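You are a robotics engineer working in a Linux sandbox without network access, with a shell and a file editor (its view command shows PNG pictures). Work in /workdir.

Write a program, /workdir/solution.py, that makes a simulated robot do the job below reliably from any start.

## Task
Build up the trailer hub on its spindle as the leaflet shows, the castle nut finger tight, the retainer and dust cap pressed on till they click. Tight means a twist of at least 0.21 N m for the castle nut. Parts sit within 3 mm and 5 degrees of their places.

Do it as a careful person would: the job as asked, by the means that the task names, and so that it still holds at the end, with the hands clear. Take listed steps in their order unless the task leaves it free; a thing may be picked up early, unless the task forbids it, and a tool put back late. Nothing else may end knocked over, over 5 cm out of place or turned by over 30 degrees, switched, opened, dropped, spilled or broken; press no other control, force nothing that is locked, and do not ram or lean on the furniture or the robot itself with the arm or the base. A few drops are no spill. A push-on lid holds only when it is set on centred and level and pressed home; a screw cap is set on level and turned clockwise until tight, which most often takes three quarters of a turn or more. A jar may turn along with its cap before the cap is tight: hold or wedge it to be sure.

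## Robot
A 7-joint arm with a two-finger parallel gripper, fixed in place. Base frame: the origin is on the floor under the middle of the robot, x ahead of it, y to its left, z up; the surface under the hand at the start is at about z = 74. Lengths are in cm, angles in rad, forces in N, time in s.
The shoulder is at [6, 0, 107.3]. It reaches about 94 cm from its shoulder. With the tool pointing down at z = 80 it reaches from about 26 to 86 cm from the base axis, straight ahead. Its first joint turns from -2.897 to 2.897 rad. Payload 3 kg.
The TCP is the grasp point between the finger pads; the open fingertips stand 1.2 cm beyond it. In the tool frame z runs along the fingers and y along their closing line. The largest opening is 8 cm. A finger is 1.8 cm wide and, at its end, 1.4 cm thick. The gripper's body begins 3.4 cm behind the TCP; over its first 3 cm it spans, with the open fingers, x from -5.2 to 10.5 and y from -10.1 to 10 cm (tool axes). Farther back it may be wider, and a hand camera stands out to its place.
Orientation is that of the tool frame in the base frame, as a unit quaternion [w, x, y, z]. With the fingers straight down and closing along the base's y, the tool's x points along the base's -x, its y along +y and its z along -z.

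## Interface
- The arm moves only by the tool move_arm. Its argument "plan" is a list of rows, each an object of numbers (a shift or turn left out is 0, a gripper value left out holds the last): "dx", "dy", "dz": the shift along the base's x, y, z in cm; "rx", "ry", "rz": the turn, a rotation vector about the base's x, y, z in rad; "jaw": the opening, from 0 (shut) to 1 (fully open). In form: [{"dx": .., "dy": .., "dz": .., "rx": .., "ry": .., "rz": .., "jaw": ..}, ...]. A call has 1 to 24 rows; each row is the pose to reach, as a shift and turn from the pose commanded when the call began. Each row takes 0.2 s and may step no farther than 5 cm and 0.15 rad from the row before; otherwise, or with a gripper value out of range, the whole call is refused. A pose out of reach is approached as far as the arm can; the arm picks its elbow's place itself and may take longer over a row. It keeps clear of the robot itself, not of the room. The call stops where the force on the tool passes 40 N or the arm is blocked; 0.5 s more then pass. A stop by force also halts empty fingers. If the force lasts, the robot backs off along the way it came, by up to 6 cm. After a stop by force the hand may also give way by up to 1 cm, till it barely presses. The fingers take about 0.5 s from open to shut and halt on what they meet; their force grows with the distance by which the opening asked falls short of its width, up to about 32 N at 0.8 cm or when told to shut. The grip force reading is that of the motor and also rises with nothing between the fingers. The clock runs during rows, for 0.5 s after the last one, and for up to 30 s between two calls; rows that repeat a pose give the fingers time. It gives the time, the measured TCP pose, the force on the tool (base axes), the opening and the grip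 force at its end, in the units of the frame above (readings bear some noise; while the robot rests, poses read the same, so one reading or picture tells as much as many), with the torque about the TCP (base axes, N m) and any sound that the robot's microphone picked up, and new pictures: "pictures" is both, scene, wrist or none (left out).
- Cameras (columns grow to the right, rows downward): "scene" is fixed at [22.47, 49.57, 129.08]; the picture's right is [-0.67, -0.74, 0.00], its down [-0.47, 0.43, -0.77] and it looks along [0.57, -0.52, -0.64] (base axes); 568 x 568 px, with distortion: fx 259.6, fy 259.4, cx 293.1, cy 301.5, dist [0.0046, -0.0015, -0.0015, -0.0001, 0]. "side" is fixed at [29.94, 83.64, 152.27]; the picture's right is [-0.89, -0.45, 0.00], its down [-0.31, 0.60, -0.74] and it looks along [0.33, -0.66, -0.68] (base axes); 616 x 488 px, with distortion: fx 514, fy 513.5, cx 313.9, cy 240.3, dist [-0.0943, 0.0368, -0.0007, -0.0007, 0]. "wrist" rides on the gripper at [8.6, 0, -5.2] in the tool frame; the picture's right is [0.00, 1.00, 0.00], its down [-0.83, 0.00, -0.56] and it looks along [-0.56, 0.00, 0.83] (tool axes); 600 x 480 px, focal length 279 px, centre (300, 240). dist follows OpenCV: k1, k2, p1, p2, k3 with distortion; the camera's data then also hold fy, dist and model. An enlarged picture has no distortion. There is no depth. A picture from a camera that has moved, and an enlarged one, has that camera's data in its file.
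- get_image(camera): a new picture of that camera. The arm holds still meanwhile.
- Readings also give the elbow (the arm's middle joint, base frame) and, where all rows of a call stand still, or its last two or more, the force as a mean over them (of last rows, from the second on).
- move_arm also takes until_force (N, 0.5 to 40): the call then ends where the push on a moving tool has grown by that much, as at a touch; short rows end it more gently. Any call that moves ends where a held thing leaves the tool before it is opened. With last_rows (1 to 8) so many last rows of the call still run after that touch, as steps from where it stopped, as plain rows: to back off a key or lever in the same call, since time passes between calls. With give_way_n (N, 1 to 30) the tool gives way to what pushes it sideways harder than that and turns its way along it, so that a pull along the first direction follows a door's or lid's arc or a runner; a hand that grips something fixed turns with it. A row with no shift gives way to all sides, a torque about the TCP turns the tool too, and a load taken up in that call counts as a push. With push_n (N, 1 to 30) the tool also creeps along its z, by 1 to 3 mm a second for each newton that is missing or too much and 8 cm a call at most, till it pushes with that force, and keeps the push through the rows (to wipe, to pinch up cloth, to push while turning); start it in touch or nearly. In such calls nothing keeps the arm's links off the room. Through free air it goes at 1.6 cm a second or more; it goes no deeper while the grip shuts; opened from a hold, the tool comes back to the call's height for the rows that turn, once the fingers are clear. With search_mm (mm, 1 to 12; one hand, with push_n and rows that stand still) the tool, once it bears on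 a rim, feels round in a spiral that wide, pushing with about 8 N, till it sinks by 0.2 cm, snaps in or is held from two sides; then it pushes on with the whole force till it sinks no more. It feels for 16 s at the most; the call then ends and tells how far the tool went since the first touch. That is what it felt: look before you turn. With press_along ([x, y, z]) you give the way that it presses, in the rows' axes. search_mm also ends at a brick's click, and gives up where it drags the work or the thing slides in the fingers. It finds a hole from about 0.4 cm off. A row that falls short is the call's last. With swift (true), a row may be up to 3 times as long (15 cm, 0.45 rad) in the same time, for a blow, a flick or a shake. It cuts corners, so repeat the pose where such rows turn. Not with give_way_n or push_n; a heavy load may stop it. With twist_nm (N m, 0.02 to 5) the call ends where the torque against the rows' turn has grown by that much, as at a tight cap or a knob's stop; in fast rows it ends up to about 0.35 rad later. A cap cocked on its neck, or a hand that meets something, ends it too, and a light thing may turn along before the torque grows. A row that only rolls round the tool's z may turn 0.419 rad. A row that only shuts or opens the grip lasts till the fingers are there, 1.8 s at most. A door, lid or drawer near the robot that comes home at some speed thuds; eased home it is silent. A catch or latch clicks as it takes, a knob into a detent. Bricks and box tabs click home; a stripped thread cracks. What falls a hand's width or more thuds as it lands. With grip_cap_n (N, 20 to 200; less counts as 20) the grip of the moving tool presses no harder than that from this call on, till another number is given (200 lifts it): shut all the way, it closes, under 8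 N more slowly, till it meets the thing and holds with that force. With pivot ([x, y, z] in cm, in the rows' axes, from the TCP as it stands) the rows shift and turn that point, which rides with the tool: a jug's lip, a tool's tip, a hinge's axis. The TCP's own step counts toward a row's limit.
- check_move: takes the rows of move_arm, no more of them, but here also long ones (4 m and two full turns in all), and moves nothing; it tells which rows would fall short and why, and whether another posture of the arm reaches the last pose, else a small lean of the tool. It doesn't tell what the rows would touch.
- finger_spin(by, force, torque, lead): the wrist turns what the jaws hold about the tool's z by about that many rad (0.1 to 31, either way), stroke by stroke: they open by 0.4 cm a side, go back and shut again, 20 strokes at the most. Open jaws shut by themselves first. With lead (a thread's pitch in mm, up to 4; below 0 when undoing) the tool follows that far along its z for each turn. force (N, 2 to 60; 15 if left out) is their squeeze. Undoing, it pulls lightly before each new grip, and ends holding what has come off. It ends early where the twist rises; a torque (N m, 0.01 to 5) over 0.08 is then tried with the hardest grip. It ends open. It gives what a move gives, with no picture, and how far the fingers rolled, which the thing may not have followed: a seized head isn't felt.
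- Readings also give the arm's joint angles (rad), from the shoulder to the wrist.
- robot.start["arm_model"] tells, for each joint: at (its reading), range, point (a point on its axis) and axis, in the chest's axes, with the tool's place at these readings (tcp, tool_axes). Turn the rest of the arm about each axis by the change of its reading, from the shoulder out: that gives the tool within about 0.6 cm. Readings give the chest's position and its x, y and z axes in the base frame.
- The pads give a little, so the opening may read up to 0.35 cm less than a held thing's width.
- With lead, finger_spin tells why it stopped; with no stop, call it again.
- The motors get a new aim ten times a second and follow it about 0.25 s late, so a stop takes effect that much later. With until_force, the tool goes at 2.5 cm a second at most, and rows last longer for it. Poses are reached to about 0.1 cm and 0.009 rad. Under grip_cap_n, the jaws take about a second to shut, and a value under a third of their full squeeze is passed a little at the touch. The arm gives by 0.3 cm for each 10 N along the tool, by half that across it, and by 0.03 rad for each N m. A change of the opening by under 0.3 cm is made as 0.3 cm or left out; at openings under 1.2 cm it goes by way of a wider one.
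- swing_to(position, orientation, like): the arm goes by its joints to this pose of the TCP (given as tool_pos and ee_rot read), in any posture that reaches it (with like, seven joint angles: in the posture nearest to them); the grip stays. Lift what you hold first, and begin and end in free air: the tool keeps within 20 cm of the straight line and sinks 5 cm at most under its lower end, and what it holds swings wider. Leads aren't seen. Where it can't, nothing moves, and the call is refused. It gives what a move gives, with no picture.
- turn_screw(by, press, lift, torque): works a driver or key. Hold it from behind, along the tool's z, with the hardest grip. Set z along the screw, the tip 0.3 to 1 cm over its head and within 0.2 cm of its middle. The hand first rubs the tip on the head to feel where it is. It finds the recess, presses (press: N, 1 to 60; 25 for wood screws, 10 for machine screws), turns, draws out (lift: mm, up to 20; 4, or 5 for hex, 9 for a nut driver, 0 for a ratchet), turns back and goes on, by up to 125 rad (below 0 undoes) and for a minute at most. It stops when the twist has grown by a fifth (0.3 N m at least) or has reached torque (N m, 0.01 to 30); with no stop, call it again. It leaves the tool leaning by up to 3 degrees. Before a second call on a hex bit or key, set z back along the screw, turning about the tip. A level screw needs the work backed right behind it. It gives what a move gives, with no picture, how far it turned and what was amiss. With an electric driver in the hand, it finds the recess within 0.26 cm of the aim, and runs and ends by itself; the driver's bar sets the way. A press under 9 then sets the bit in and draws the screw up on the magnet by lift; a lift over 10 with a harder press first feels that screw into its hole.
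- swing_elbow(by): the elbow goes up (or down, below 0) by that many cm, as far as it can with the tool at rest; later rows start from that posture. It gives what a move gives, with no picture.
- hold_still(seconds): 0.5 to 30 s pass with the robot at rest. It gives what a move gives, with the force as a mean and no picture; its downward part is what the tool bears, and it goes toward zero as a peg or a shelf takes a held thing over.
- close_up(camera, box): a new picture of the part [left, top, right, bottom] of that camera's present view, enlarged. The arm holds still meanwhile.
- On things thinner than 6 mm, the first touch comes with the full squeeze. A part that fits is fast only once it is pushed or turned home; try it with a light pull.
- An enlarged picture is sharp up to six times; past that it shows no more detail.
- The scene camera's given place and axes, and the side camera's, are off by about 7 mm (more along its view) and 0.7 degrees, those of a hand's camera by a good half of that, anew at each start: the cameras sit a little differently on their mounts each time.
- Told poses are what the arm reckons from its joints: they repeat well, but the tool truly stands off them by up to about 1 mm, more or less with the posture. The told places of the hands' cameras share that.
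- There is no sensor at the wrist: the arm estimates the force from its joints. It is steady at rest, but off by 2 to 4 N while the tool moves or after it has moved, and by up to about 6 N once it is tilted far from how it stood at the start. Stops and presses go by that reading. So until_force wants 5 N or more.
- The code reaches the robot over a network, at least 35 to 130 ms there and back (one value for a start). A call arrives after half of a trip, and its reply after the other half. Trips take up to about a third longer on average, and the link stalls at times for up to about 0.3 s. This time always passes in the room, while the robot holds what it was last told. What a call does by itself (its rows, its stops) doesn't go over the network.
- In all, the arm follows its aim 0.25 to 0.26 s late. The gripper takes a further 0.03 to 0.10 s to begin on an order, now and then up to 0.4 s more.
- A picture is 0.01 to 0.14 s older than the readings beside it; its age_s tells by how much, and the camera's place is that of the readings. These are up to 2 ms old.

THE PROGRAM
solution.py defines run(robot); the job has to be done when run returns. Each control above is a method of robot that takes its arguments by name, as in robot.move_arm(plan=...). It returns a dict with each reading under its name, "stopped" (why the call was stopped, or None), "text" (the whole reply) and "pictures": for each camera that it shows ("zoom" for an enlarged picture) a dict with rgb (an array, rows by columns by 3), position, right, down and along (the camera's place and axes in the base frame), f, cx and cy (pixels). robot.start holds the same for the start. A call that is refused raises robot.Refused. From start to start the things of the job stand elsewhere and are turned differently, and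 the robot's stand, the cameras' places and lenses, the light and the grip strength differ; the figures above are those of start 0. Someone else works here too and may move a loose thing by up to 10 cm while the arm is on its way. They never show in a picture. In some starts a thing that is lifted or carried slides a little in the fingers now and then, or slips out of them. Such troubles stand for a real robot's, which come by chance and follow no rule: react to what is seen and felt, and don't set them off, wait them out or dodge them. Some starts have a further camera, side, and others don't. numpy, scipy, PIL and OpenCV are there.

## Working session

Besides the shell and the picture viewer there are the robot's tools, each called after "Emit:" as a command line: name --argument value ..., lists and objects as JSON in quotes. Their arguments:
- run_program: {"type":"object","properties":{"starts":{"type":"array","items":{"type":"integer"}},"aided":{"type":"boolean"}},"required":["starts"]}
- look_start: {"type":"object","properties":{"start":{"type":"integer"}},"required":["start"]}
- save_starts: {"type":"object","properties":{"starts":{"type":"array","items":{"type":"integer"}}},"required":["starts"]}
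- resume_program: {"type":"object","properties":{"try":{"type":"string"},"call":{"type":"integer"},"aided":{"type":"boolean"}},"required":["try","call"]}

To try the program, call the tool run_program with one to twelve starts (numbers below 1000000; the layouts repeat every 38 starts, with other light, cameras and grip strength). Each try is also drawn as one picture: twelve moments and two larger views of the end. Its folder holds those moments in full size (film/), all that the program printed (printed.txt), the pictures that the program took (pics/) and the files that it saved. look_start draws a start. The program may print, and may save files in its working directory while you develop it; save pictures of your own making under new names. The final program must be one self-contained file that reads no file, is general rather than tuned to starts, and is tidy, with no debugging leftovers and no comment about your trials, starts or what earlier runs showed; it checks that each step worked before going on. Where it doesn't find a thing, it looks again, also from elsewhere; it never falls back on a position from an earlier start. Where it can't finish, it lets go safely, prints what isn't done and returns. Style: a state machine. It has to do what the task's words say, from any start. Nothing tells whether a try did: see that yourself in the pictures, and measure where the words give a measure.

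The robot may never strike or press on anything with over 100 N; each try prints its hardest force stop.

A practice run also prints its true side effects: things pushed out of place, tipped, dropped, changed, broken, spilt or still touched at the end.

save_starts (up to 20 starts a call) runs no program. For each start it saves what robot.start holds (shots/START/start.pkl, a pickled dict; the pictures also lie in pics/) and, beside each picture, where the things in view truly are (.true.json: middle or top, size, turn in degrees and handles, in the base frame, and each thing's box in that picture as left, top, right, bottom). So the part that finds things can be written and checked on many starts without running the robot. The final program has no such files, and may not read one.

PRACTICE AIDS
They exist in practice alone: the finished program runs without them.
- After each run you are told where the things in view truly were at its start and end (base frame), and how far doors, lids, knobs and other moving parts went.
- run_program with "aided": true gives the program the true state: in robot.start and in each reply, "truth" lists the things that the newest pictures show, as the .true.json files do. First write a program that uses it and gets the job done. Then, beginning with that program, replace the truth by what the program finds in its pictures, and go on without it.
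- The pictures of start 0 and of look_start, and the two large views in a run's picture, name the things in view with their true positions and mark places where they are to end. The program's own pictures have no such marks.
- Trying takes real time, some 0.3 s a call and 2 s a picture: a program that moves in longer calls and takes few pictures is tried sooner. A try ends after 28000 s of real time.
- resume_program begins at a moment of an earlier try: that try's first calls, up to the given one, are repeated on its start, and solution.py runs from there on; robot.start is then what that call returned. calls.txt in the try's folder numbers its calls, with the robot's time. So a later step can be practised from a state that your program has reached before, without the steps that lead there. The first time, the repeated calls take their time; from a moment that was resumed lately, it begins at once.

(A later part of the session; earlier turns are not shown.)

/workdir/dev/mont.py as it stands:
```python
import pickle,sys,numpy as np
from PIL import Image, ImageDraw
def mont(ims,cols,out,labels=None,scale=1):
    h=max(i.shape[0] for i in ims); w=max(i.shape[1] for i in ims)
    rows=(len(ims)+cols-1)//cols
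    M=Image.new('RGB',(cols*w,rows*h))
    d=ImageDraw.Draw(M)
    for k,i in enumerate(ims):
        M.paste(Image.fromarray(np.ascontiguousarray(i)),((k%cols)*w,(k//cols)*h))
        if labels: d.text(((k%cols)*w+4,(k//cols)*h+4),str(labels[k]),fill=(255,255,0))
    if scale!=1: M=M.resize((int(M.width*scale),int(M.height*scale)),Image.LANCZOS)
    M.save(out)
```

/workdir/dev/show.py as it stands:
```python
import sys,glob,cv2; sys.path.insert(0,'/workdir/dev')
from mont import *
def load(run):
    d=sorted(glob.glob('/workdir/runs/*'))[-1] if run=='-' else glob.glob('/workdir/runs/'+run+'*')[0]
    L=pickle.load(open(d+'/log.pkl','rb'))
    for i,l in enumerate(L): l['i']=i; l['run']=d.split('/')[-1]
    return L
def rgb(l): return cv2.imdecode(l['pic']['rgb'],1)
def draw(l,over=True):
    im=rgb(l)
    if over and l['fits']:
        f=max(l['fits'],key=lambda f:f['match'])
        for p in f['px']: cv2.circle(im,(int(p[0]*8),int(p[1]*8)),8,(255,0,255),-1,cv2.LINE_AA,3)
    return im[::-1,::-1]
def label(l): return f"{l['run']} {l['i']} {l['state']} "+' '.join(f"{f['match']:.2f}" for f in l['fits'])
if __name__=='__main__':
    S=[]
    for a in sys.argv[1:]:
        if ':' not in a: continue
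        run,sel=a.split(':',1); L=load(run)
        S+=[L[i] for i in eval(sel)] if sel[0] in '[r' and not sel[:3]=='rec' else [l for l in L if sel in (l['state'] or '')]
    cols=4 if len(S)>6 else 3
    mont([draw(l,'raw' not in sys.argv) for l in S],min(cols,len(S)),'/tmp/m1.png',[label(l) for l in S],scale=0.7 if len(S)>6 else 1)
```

View /workdir/runs/102_start135/film.png

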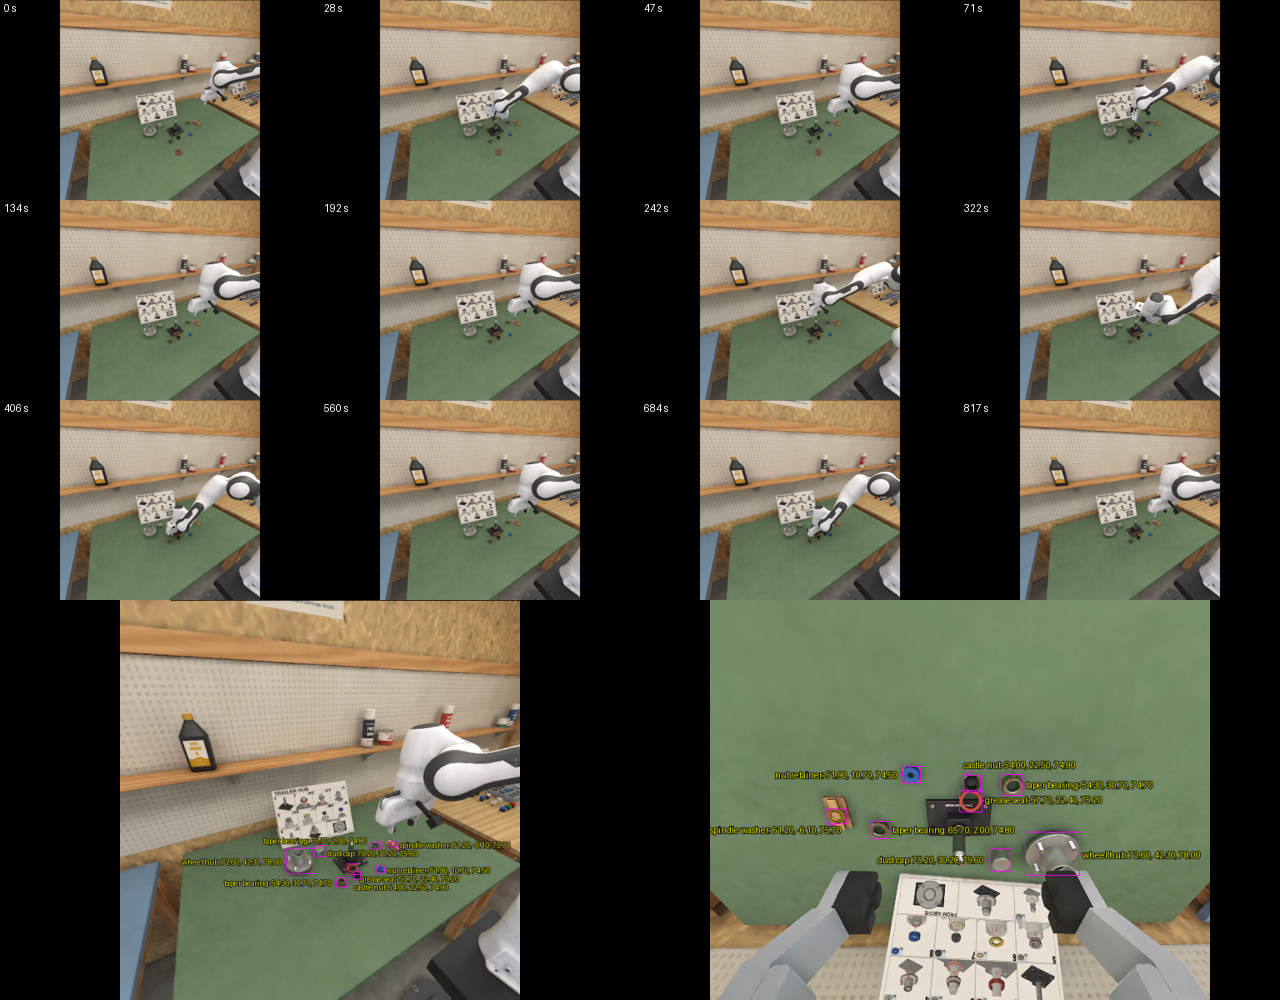

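```bash
cd /workdir && sed -n 60,175p runs/102_start135/dev.txt | grep -v '^    fit' | cut -c1-150; python dev/show.py "102_start135:[30,31,32,36,37,41]" raw
```

```text
    fallen[36] SEAL [57.83 22.44 74.7 ] tilt 19.7 m 0.81 
    grasp roll -0.43 tilt 0.58 shift [0.   0.   0.12] cost 18.8 direct False
[80] t=208.4 grip grease seal p [57.46 22.42 82.57] op 6.61
      84 move_arm {'until_force': 6} p [57.66, 22.39, 76.07] F [-0.6, -2.5, 1.4] op 6.61 {"row 8: touch; the commanded pose now lies on the row's line
      85 move_arm {'until_force': 12} p [57.65, 22.44, 76.03] F [-1.7, -2.8, 3.5] op 6.61 {"row 6: touch; the commanded pose now lies on the row's lin
   !! Interrupted the fingers met something
[85] t=236.8 recover grease seal p [57.65 22.44 76.03] op 6.61
[87] t=239.5 inspect grease seal p [57.63 22.43 93.05] op 6.92
[96] t=282.0 survey grease seal p [63.04 19.99 94.15] op 6.92
    fallen[46] SEAL [57.72 22.39 74.93] tilt 18.9 m 0.80 
[101] t=304.5 choose grease seal p [ 39.03  20.03 110.  ] op 6.92
[101] t=304.5 approach grease seal p [ 39.03  20.03 110.  ] op 6.92
    fallen[47] SEAL [57.89 22.45 74.76] tilt 19.7 m 0.95 
    grasp roll 2.45 tilt -0.66 shift [-0.77  0.21  0.13] cost 20.9 direct False
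[106] t=325.3 grip grease seal p [56.78 22.61 82.47] op 6.61
      110 move_arm {'until_force': 6} p [56.94, 22.63, 76.28] F [-0.7, -2.7, 3.0] op 6.61 {"row 9: touch; the commanded pose now lies on the row's lin
      111 move_arm {'until_force': 12} p [56.94, 22.63, 76.26] F [-1.7, -3.4, 3.1] op 6.6 {"row 7: touch; the commanded pose now lies on the row's lin
   !! Interrupted the fingers met something
[111] t=353.9 recover grease seal p [56.94 22.63 76.26] op 6.6
[113] t=357.0 survey grease seal p [56.95 22.58 93.05] op 6.9
    fallen[51] SEAL [57.58 22.38 75.03] tilt 19.1 m 0.80 
[118] t=363.9 choose grease seal p [ 39.    19.96 110.03] op 6.9
[118] t=363.9 approach grease seal p [ 39.    19.96 110.03] op 6.9
    fallen[52] SEAL [57.91 22.43 74.73] tilt 19.6 m 0.97 
    grasp roll 2.72 tilt -0.00 shift [0. 0. 0.] cost 21.0 direct False
[123] t=384.4 grip grease seal p [57.45 22.36 82.45] op 6.6
      127 move_arm {'until_force': 6} p [57.75, 22.44, 76.04] F [0.0, -0.2, 0.5] op 6.6 {"row 10: touch; the commanded pose now lies on the row's line
      128 move_arm {'until_force': 12} p [57.78, 22.45, 76.04] F [0.2, -0.6, 1.1] op 6.6 {"row 7: touch; the commanded pose now lies on the row's line
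   !! Interrupted the fingers met something
[128] t=412.1 recover grease seal p [57.78 22.45 76.04] op 6.6
[130] t=415.3 inspect grease seal p [57.73 22.37 93.11] op 6.9
[139] t=459.1 survey grease seal p [63.06 20.04 94.14] op 6.9
    fallen[62] SEAL [57.65 22.41 75.  ] tilt 19.1 m 0.81 
[144] t=479.5 choose grease seal p [ 38.91  19.96 110.06] op 6.9
[144] t=479.5 approach grease seal p [ 38.91  19.96 110.06] op 6.9
      147 move_arm {} p [57.47, 22.33, 82.7] F [-0.4, -0.8, 1.0] op 6.6 {'row 5: the force on the tool passed its limit at 40 N (the readings 
   !! Interrupted stopped in row 5: the force on the tool passed its limit at 40 N (the readings are from after the stop); the commanded pose is now t
    grasp roll -0.69 tilt -0.00 shift [0. 0. 0.] cost 22.5 direct False
[147] t=494.9 recover grease seal p [57.47 22.33 82.7 ] op 6.6
[149] t=497.1 inspect grease seal p [57.4  22.31 93.07] op 6.9
[158] t=541.8 survey grease seal p [62.97 20.06 94.09] op 6.9
[160] t=559.6 choose grease seal p [ 38.96  20.04 110.  ] op 6.9
[160] t=559.6 approach grease seal p [ 38.96  20.04 110.  ] op 6.9
    fallen[70] SEAL [57.84 22.45 74.68] tilt 19.7 m 0.81 
    grasp roll -0.70 tilt 0.58 shift [-0.77  0.22  0.12] cost 24.0 direct False
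[164] t=567.4 grip grease seal p [56.74 22.62 82.5 ] op 6.6
      168 move_arm {'until_force': 6} p [56.9, 22.72, 76.3] F [-1.6, -2.0, 3.3] op 6.6 {"row 8: touch; the commanded pose now lies on the row's line, 
      169 move_arm {'until_force': 12} p [56.87, 22.7, 76.26] F [-1.0, -2.4, 3.9] op 6.6 {"row 7: touch; the commanded pose now lies on the row's line
   !! Interrupted the fingers met something
[169] t=595.5 recover grease seal p [56.87 22.7  76.26] op 6.6
[171] t=598.8 survey grease seal p [56.85 22.64 93.05] op 6.89
    fallen[74] SEAL [57.62 22.38 75.01] tilt 19.1 m 0.80 
[176] t=604.5 choose grease seal p [ 38.99  20.05 110.04] op 6.89
[176] t=604.5 approach grease seal p [ 38.99  20.05 110.04] op 6.89
    fallen[75] SEAL [57.8  22.43 74.7 ] tilt 19.7 m 0.87 
    grasp roll -0.17 tilt 0.33 shift [-0.39 -0.1   0.05] cost 25.6 direct False
[180] t=619.8 grip grease seal p [57.04 22.26 82.43] op 6.6
      184 move_arm {'until_force': 6} p [57.23, 22.35, 76.23] F [-0.5, -0.6, 0.5] op 6.6 {"row 6: touch; the commanded pose now lies on the row's line
      185 move_arm {'until_force': 12} p [57.26, 22.33, 76.21] F [-0.5, -1.3, -0.2] op 6.6 {"row 7: touch; the commanded pose now lies on the row's li
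   !! Interrupted the fingers met something
[185] t=646.9 recover grease seal p [57.26 22.33 76.21] op 6.6
[187] t=650.1 survey grease seal p [57.24 22.31 93.07] op 6.89
    fallen[79] SEAL [57.78 22.41 74.81] tilt 19.3 m 0.79 
[191] t=652.4 choose grease seal p [ 39.05  20.01 109.92] op 6.89
[191] t=652.4 approach grease seal p [ 39.05  20.01 109.92] op 6.89
    fallen[80] SEAL [57.79 22.42 74.74] tilt 19.4 m 0.87 
    grasp roll -0.15 tilt -0.00 shift [0. 0. 0.] cost 28.2 direct False
[195] t=667.9 grip grease seal p [57.73 22.41 82.2 ] op 6.6
      199 move_arm {'until_force': 6} p [57.68, 22.41, 76.03] F [-3.1, -0.7, 7.1] op 6.6 {"row 10: touch; the commanded pose now lies on the row's lin
      200 move_arm {'until_force': 12} p [57.69, 22.4, 76.02] F [-0.3, -0.8, 0.8] op 6.6 {"row 7: touch; the commanded pose now lies on the row's line
   !! Interrupted the fingers met something
[200] t=690.1 recover grease seal p [57.69 22.4  76.02] op 6.6
[202] t=693.3 inspect grease seal p [57.6  22.39 93.06] op 6.89
```

View /tmp/m1.png

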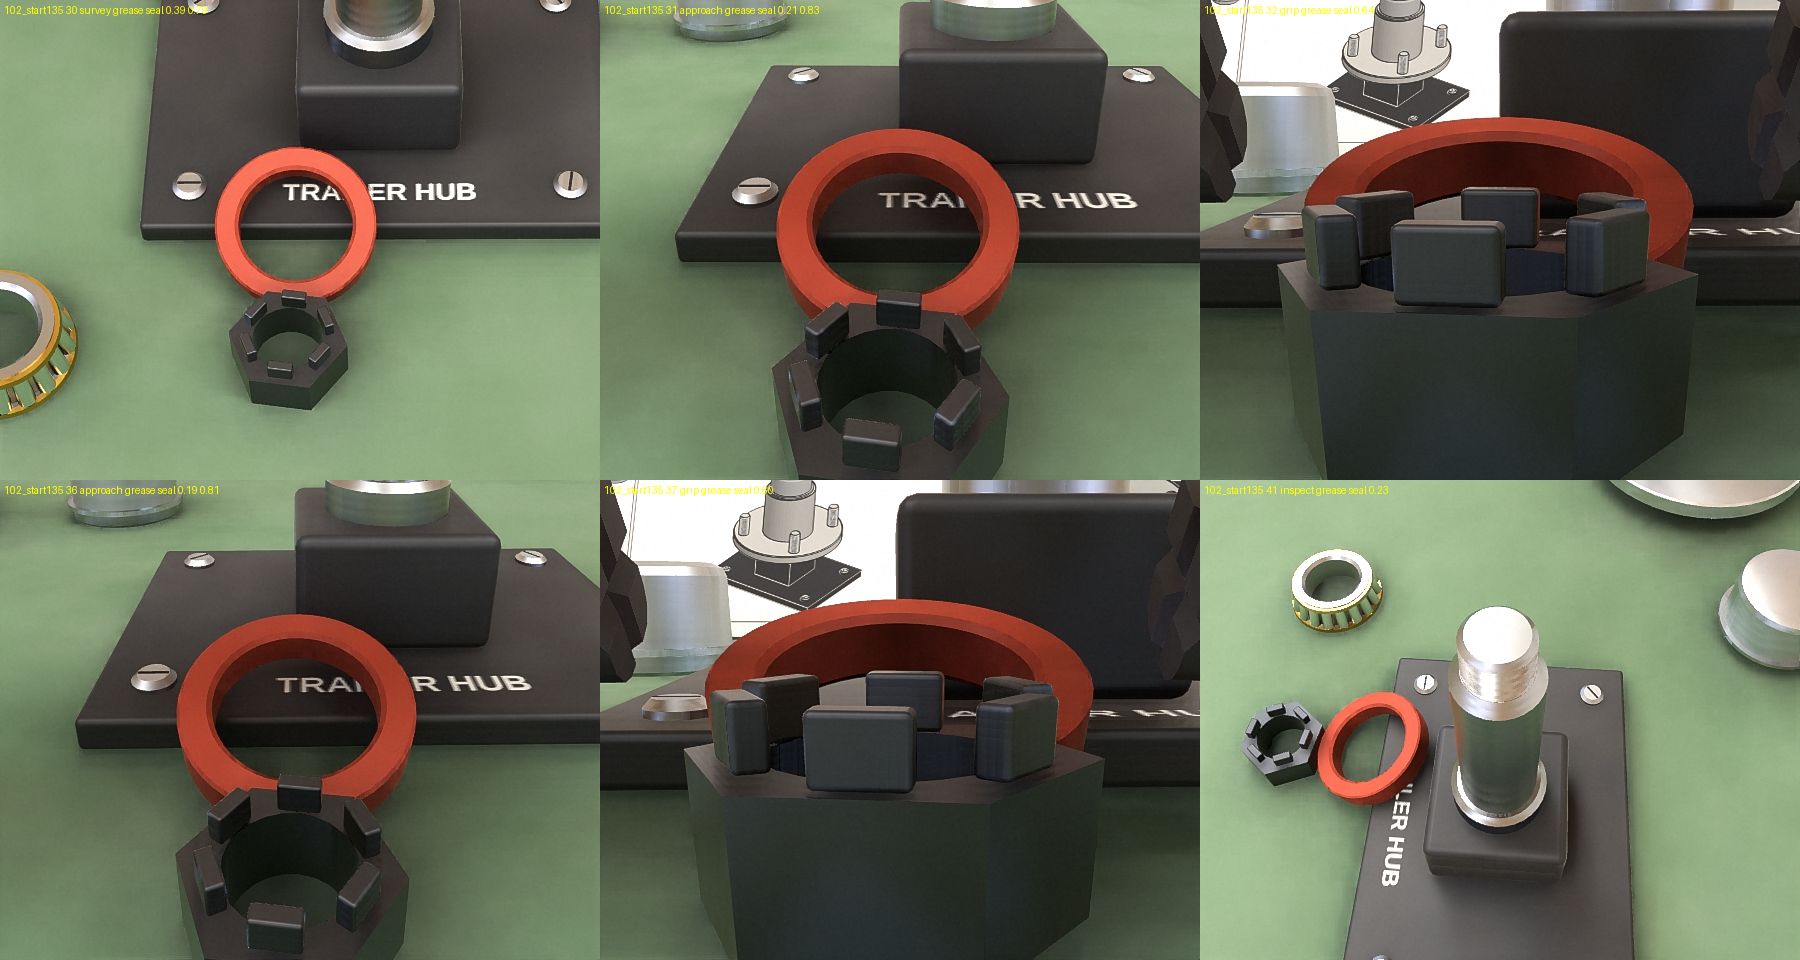

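```bash
cd /workdir && sed -n '/DROP3/,$p' runs/102_start205/dev.txt | grep -v '^    fit' | cut -c1-140 | head -90
```

```text
   !! Interrupted DROP3
[42] t=63.3 recover grease seal p [60.94 22.39 92.1 ] op 0.0 held [0.02 0.   1.37] [ 0. -0. -1.]
[44] t=65.2 inspect grease seal p [60.91 22.39 93.11] op 6.91
[53] t=106.1 survey grease seal p [63.05 20.04 94.05] op 6.91
[65] t=144.5 hunt grease seal p [ 35.85   3.03 110.03] op 6.91
    fallen[39] SEAL [68.43 21.92 74.34] tilt 7.1 m 0.16 
    fallen[40] SEAL [64.43 22.15 76.8 ] tilt 90.3 m 0.50 
    fallen[40] SEAL [66.98 23.65 76.87] tilt 67.0 m 0.52 
    fallen[41] SEAL [63.77 22.74 76.28] tilt 89.8 m 0.31 
    fallen[41] SEAL [62.43 25.58 76.17] tilt 71.8 m 0.65 
    fallen[42] SEAL [58.06 25.01 74.41] tilt 9.2 m 0.26 
    fallen[42] SEAL [57.77 24.68 76.16] tilt 29.2 m 0.95 
    fallen[43] SEAL [56.67 23.52 76.35] tilt 91.2 m 0.19 
    fallen[44] SEAL [57.41 16.67 76.25] tilt 88.0 m 0.19 
    fallen[45] SEAL [58.47 16.59 76.25] tilt 92.4 m 0.24 
    fallen[46] SEAL [63.28 17.68 76.5 ] tilt 90.9 m 0.55 
    fallen[46] SEAL [64.37 14.25 76.57] tilt 82.1 m 0.74 
    fallen[47] SEAL [65.49 18.34 76.3 ] tilt 90.7 m 0.16 
    fallen[48] SEAL [68.74 19.82 76.3 ] tilt 90.0 m 0.16 
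    fallen[49] SEAL [72.32 23.44 76.31] tilt 89.2 m 0.18 
    fallen[50] SEAL [67.21 24.85 76.25] tilt 90.2 m 0.07 
    fallen[51] SEAL [61.33 26.02 76.32] tilt 87.8 m 0.10 
    fallen[52] SEAL [58.18 25.17 76.27] tilt 89.6 m 0.14 
    fallen[53] SEAL [57.77 24.68 76.15] tilt 29.2 m 0.92 
    fallen[54] SEAL [52.89 21.88 74.68] tilt 10.8 m 0.47 
    fallen[54] SEAL [52.87 21.97 74.83] tilt 20.1 m 0.40 
    fallen[55] SEAL [52.18 15.24 78.31] tilt 90.6 m 0.18 
    fallen[56] SEAL [53.79 15.26 76.29] tilt 89.6 m 0.11 
    fallen[57] SEAL [60.19 12.32 76.38] tilt 91.7 m 0.31 
    fallen[57] SEAL [61.52 13.31 76.29] tilt 82.1 m 0.47 
    fallen[58] SEAL [61.34 12.45 76.43] tilt 97.2 m 0.49 
    fallen[58] SEAL [64.51 13.28 76.14] tilt 82.1 m 0.49 
    fallen[59] SEAL [65.11 13.15 76.3 ] tilt 88.1 m 0.23 
    fallen[60] SEAL [71.43 13.2  76.3 ] tilt 91.0 m 0.11 
[97] t=205.3 choose grease seal p [63.1  19.99 99.19] op 6.91
[97] t=205.3 approach grease seal p [63.1  19.99 99.19] op 6.91
      100 move_arm {} p [57.97, 24.83, 84.42] F [-1.6, -0.2, -0.7] op 6.61 {'row 5: the force on the tool passed its limit at 40 N (the read
   !! Interrupted stopped in row 5: the force on the tool passed its limit at 40 N (the readings are from after the stop); the commanded pos
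    grasp roll -0.02 tilt -0.33 shift [0. 0. 0.] cost 27.6 direct False
[100] t=541.4 recover grease seal p [57.97 24.83 84.42] op 6.61
[102] t=543.9 survey grease seal p [57.98 24.88 93.13] op 6.89
[105] t=547.4 choose grease seal p [ 39.08  19.97 109.97] op 6.89
[105] t=547.4 approach grease seal p [ 39.08  19.97 109.97] op 6.89
      109 move_arm {} p [57.91, 24.84, 84.43] F [-1.5, -0.8, 0.4] op 6.61 {'row 5: the force on the tool passed its limit at 40 N (the readi
   !! Interrupted stopped in row 5: the force on the tool passed its limit at 40 N (the readings are from after the stop); the commanded pos
    grasp roll 3.12 tilt 0.33 shift [0. 0. 0.] cost 28.6 direct False
[109] t=557.7 recover grease seal p [57.91 24.84 84.43] op 6.61
[111] t=560.1 survey grease seal p [57.89 24.81 93.17] op 6.89
[114] t=567.3 choose grease seal p [ 39.1   20.04 109.99] op 6.89
[114] t=567.3 approach grease seal p [ 39.1   20.04 109.99] op 6.89
      118 move_arm {} p [57.93, 24.86, 83.74] F [-2.0, 1.5, -0.8] op 6.61 {'row 5: the force on the tool passed its limit at 40 N (the readi
   !! Interrupted stopped in row 5: the force on the tool passed its limit at 40 N (the readings are from after the stop); the commanded pos
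    grasp roll -2.90 tilt -0.00 shift [0. 0. 0.] cost 33.6 direct False
[118] t=577.7 recover grease seal p [57.93 24.86 83.74] op 6.61
[120] t=580.3 survey grease seal p [57.87 24.87 93.15] op 6.89
[123] t=587.4 choose grease seal p [ 39.05  20.13 109.98] op 6.89
[123] t=587.4 approach grease seal p [ 39.05  20.13 109.98] op 6.89
      126 move_arm {} p [57.95, 24.77, 84.4] F [-1.2, -0.2, -1.3] op 6.61 {'row 5: the force on the tool passed its limit at 40 N (the readi
   !! Interrupted stopped in row 5: the force on the tool passed its limit at 40 N (the readings are from after the stop); the commanded pos
    grasp roll -0.02 tilt -0.33 shift [0. 0. 0.] cost 33.6 direct False
[126] t=592.9 recover grease seal p [57.95 24.77 84.4 ] op 6.61
[128] t=595.3 survey grease seal p [57.86 24.76 93.17] op 6.89
[130] t=597.5 choose grease seal p [ 39.05  20.06 110.  ] op 6.89
[130] t=597.5 approach grease seal p [ 39.05  20.06 110.  ] op 6.89
      134 move_arm {} p [57.88, 24.98, 84.84] F [-1.8, 1.2, -0.4] op 6.59 {'row 5: the force on the tool passed its limit at 40 N (the readi
   !! Interrupted stopped in row 5: the force on the tool passed its limit at 40 N (the readings are from after the stop); the commanded pos
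    grasp roll 3.12 tilt 0.50 shift [0. 0. 0.] cost 35.2 direct False
[134] t=608.2 recover grease seal p [57.88 24.98 84.84] op 6.59
[136] t=610.2 survey grease seal p [57.86 24.93 93.07] op 6.89
[139] t=617.7 choose grease seal p [ 39.06  20.04 110.01] op 6.89
[139] t=617.7 approach grease seal p [ 39.06  20.04 110.01] op 6.89
    fallen[66] SEAL [57.74 24.63 76.11] tilt 29.3 m 0.94 
    grasp roll 0.25 tilt -0.78 shift [0. 0. 0.] cost 35.6 direct False
[143] t=623.9 grip grease seal p [58.1  24.88 83.71] op 6.59
      144 move_arm {'until_force': 6} p [58.06, 24.93, 83.69] F [0.4, 1.6, -0.5] op 6.59 {"row 2: touch; the commanded pose now lies on the 
      145 move_arm {'until_force': 12} p [58.09, 24.95, 83.6] F [-0.2, 0.9, -0.7] op 6.59 {"row 3: touch; the commanded pose now lies on the
   !! Interrupted the hand met something
[145] t=645.5 recover grease seal p [58.09 24.95 83.6 ] op 6.59
[147] t=647.7 survey grease seal p [57.98 24.73 93.06] op 6.89
[159] t=667.4 hunt grease seal p [ 35.78   3.02 109.96] op 6.89
    fallen[79] SEAL [65.09 19.16 76.8 ] tilt 89.7 m 0.41 
    fallen[79] SEAL [67.51 21.9  75.25] tilt 30.8 m 0.10 
    fallen[80] SEAL [64.27 22.05 76.55] tilt 89.7 m 0.53 
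    fallen[80] SEAL [67.3  23.63 76.15] tilt 67.2 m 0.49 
    fallen[81] SEAL [64.42 23.08 76.33] tilt 90.4 m 0.34 
    fallen[81] SEAL [62.11 25.38 76.78] tilt 71.7 m 0.66 
    fallen[82] SEAL [57.78 24.68 76.17] tilt 29.2 m 0.96 
    fallen[83] SEAL [56.68 23.6  76.28] tilt 91.3 m 0.16 
    fallen[84] SEAL [57.2  16.59 76.76] tilt 88.5 m 0.19 
    fallen[85] SEAL [58.43 16.58 76.74] tilt 92.1 m 0.25 
```

```bash
cd /workdir && sed -n '/DROP7/,$p' runs/102_start204/dev.txt | cut -c1-140 | head -60
```

```text
   !! Interrupted DROP7
[53] t=80.7 recover grease seal p [58.39 25.78 92.04] op 0.0 held [0.01 0.   1.43] [-0. -0. -1.]
[55] t=82.7 survey grease seal p [58.36 25.78 93.1 ] op 6.9
    fit[26] SEAL [51.27 20.1  74.01] tilt 0.0 m 0.22 
    fit[27] SEAL [51.09 20.07 73.98] tilt 0.0 m 0.21 
    fallen[27] SEAL [50.99 20.26 75.04] tilt 26.5 m 0.86 
[59] t=85.5 choose grease seal p [ 39.01  20.22 110.02] op 6.9
[59] t=85.5 approach grease seal p [ 39.01  20.22 110.02] op 6.9
    fit[28] SEAL [51.16 19.96 74.05] tilt 0.0 m 0.23 
    fallen[28] SEAL [51.2  20.04 75.06] tilt 26.6 m 0.76 
    grasp roll 1.11 tilt -0.00 shift [0. 0. 0.] cost 2.9 direct False
[63] t=97.6 grip grease seal p [50.91 20.06 82.45] op 6.59
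    fit[29] SEAL [51.21 20.02 75.02] tilt 27.7 m 0.93 
   !! Interrupted the fingers missed the part
[68] t=122.4 recover grease seal p [51.23 19.81 75.43] op 4.54
[70] t=125.2 survey grease seal p [51.18 19.81 93.1 ] op 6.93
    fit[31] SEAL [51.32 20.14 74.01] tilt 0.0 m 0.19 
    fit[32] SEAL [51.31 20.13 74.02] tilt 0.0 m 0.21 
    fallen[32] SEAL [50.97 20.27 75.  ] tilt 26.4 m 0.85 
[74] t=128.6 choose grease seal p [ 38.98  20.24 109.98] op 6.93
[74] t=128.6 approach grease seal p [ 38.98  20.24 109.98] op 6.93
    fit[33] SEAL [51.29 19.88 74.25] tilt 0.0 m 0.27 
    fallen[33] SEAL [51.26 20.02 75.16] tilt 26.0 m 0.85 
    grasp roll 1.40 tilt -0.55 shift [0. 0. 0.] cost 7.7 direct False
[78] t=142.2 grip grease seal p [50.99 20.09 82.37] op 6.63
    fit[34] SEAL [51.29 19.99 75.16] tilt 26.8 m 0.88 
      82 move_arm {'until_force': 6} p [51.3, 19.79, 75.73] F [-2.0, 1.3, 0.4] op 6.63 {"row 16: touch; the commanded pose now lies on the r
   !! Interrupted the fingers missed the part
[83] t=162.1 recover grease seal p [51.3  19.79 75.73] op 4.48
[85] t=164.9 survey grease seal p [51.22 19.78 93.12] op 6.9
    fit[37] SEAL [51.22 20.11 74.08] tilt 0.0 m 0.30 
    fit[38] SEAL [51.21 20.13 74.05] tilt 0.0 m 0.31 
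    fallen[38] SEAL [51.26 20.41 75.01] tilt 22.7 m 0.75 
    fallen[38] SEAL [51.26 20.41 75.06] tilt 23.2 m 0.76 
[91] t=172.1 choose grease seal p [ 61.05  20.15 109.95] op 6.9
[91] t=172.1 approach grease seal p [ 61.05  20.15 109.95] op 6.9
    fit[39] SEAL [51.29 19.93 74.07] tilt 0.0 m 0.22 
    fallen[39] SEAL [51.31 20.11 74.93] tilt 21.8 m 0.77 
    grasp roll 1.45 tilt -0.22 shift [-0.12  0.38  0.  ] cost 12.2 direct False
[95] t=205.7 grip grease seal p [51.13 20.58 82.46] op 6.59
    fit[40] SEAL [51.37 20.07 74.92] tilt 23.1 m 0.85 
      99 move_arm {'until_force': 6} p [51.35, 20.26, 75.58] F [-0.6, -1.3, 0.2] op 6.59 {"row 15: touch; the commanded pose now lies on the
   !! Interrupted the fingers missed the part
[100] t=226.2 recover grease seal p [51.23 20.31 75.6 ] op 4.43
[102] t=229.0 survey grease seal p [51.29 20.25 93.08] op 6.93
    fit[43] SEAL [51.26 20.17 74.03] tilt 0.0 m 0.33 
    fit[44] SEAL [51.26 20.17 74.  ] tilt 0.0 m 0.31 
    fallen[44] SEAL [51.31 20.42 75.02] tilt 22.8 m 0.73 
    fallen[44] SEAL [51.31 20.43 75.07] tilt 23.2 m 0.79 
[108] t=235.8 choose grease seal p [ 61.05  20.09 110.  ] op 6.93
[108] t=235.8 approach grease seal p [ 61.05  20.09 110.  ] op 6.93
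    fit[45] SEAL [51.71 19.8  73.94] tilt 0.0 m 0.11 
    fallen[45] SEAL [51.29 20.43 74.88] tilt 22.5 m 0.88 
    grasp roll -1.67 tilt 0.58 shift [0. 0. 0.] cost 14.1 direct False
[112] t=268.7 grip grease seal p [51.27 20.21 82.4 ] op 6.63
    fit[46] SEAL [51.31 20.45 74.86] tilt 22.4 m 0.59 
   !! Interrupted the part isn't there
[114] t=281.0 recover grease seal p [51.31 20.22 76.77] op 6.63
[116] t=288.4 survey grease seal p [51.26 20.25 93.12] op 6.93
    fit[49] SEAL [51.27 20.18 74.05] tilt 0.0 m 0.30 
```

```bash
cd /workdir && python dev/show.py "102_start205:[35,42,53,66]" "102_start204:[27,28,29,34]" raw
```

```text
(no output)
```

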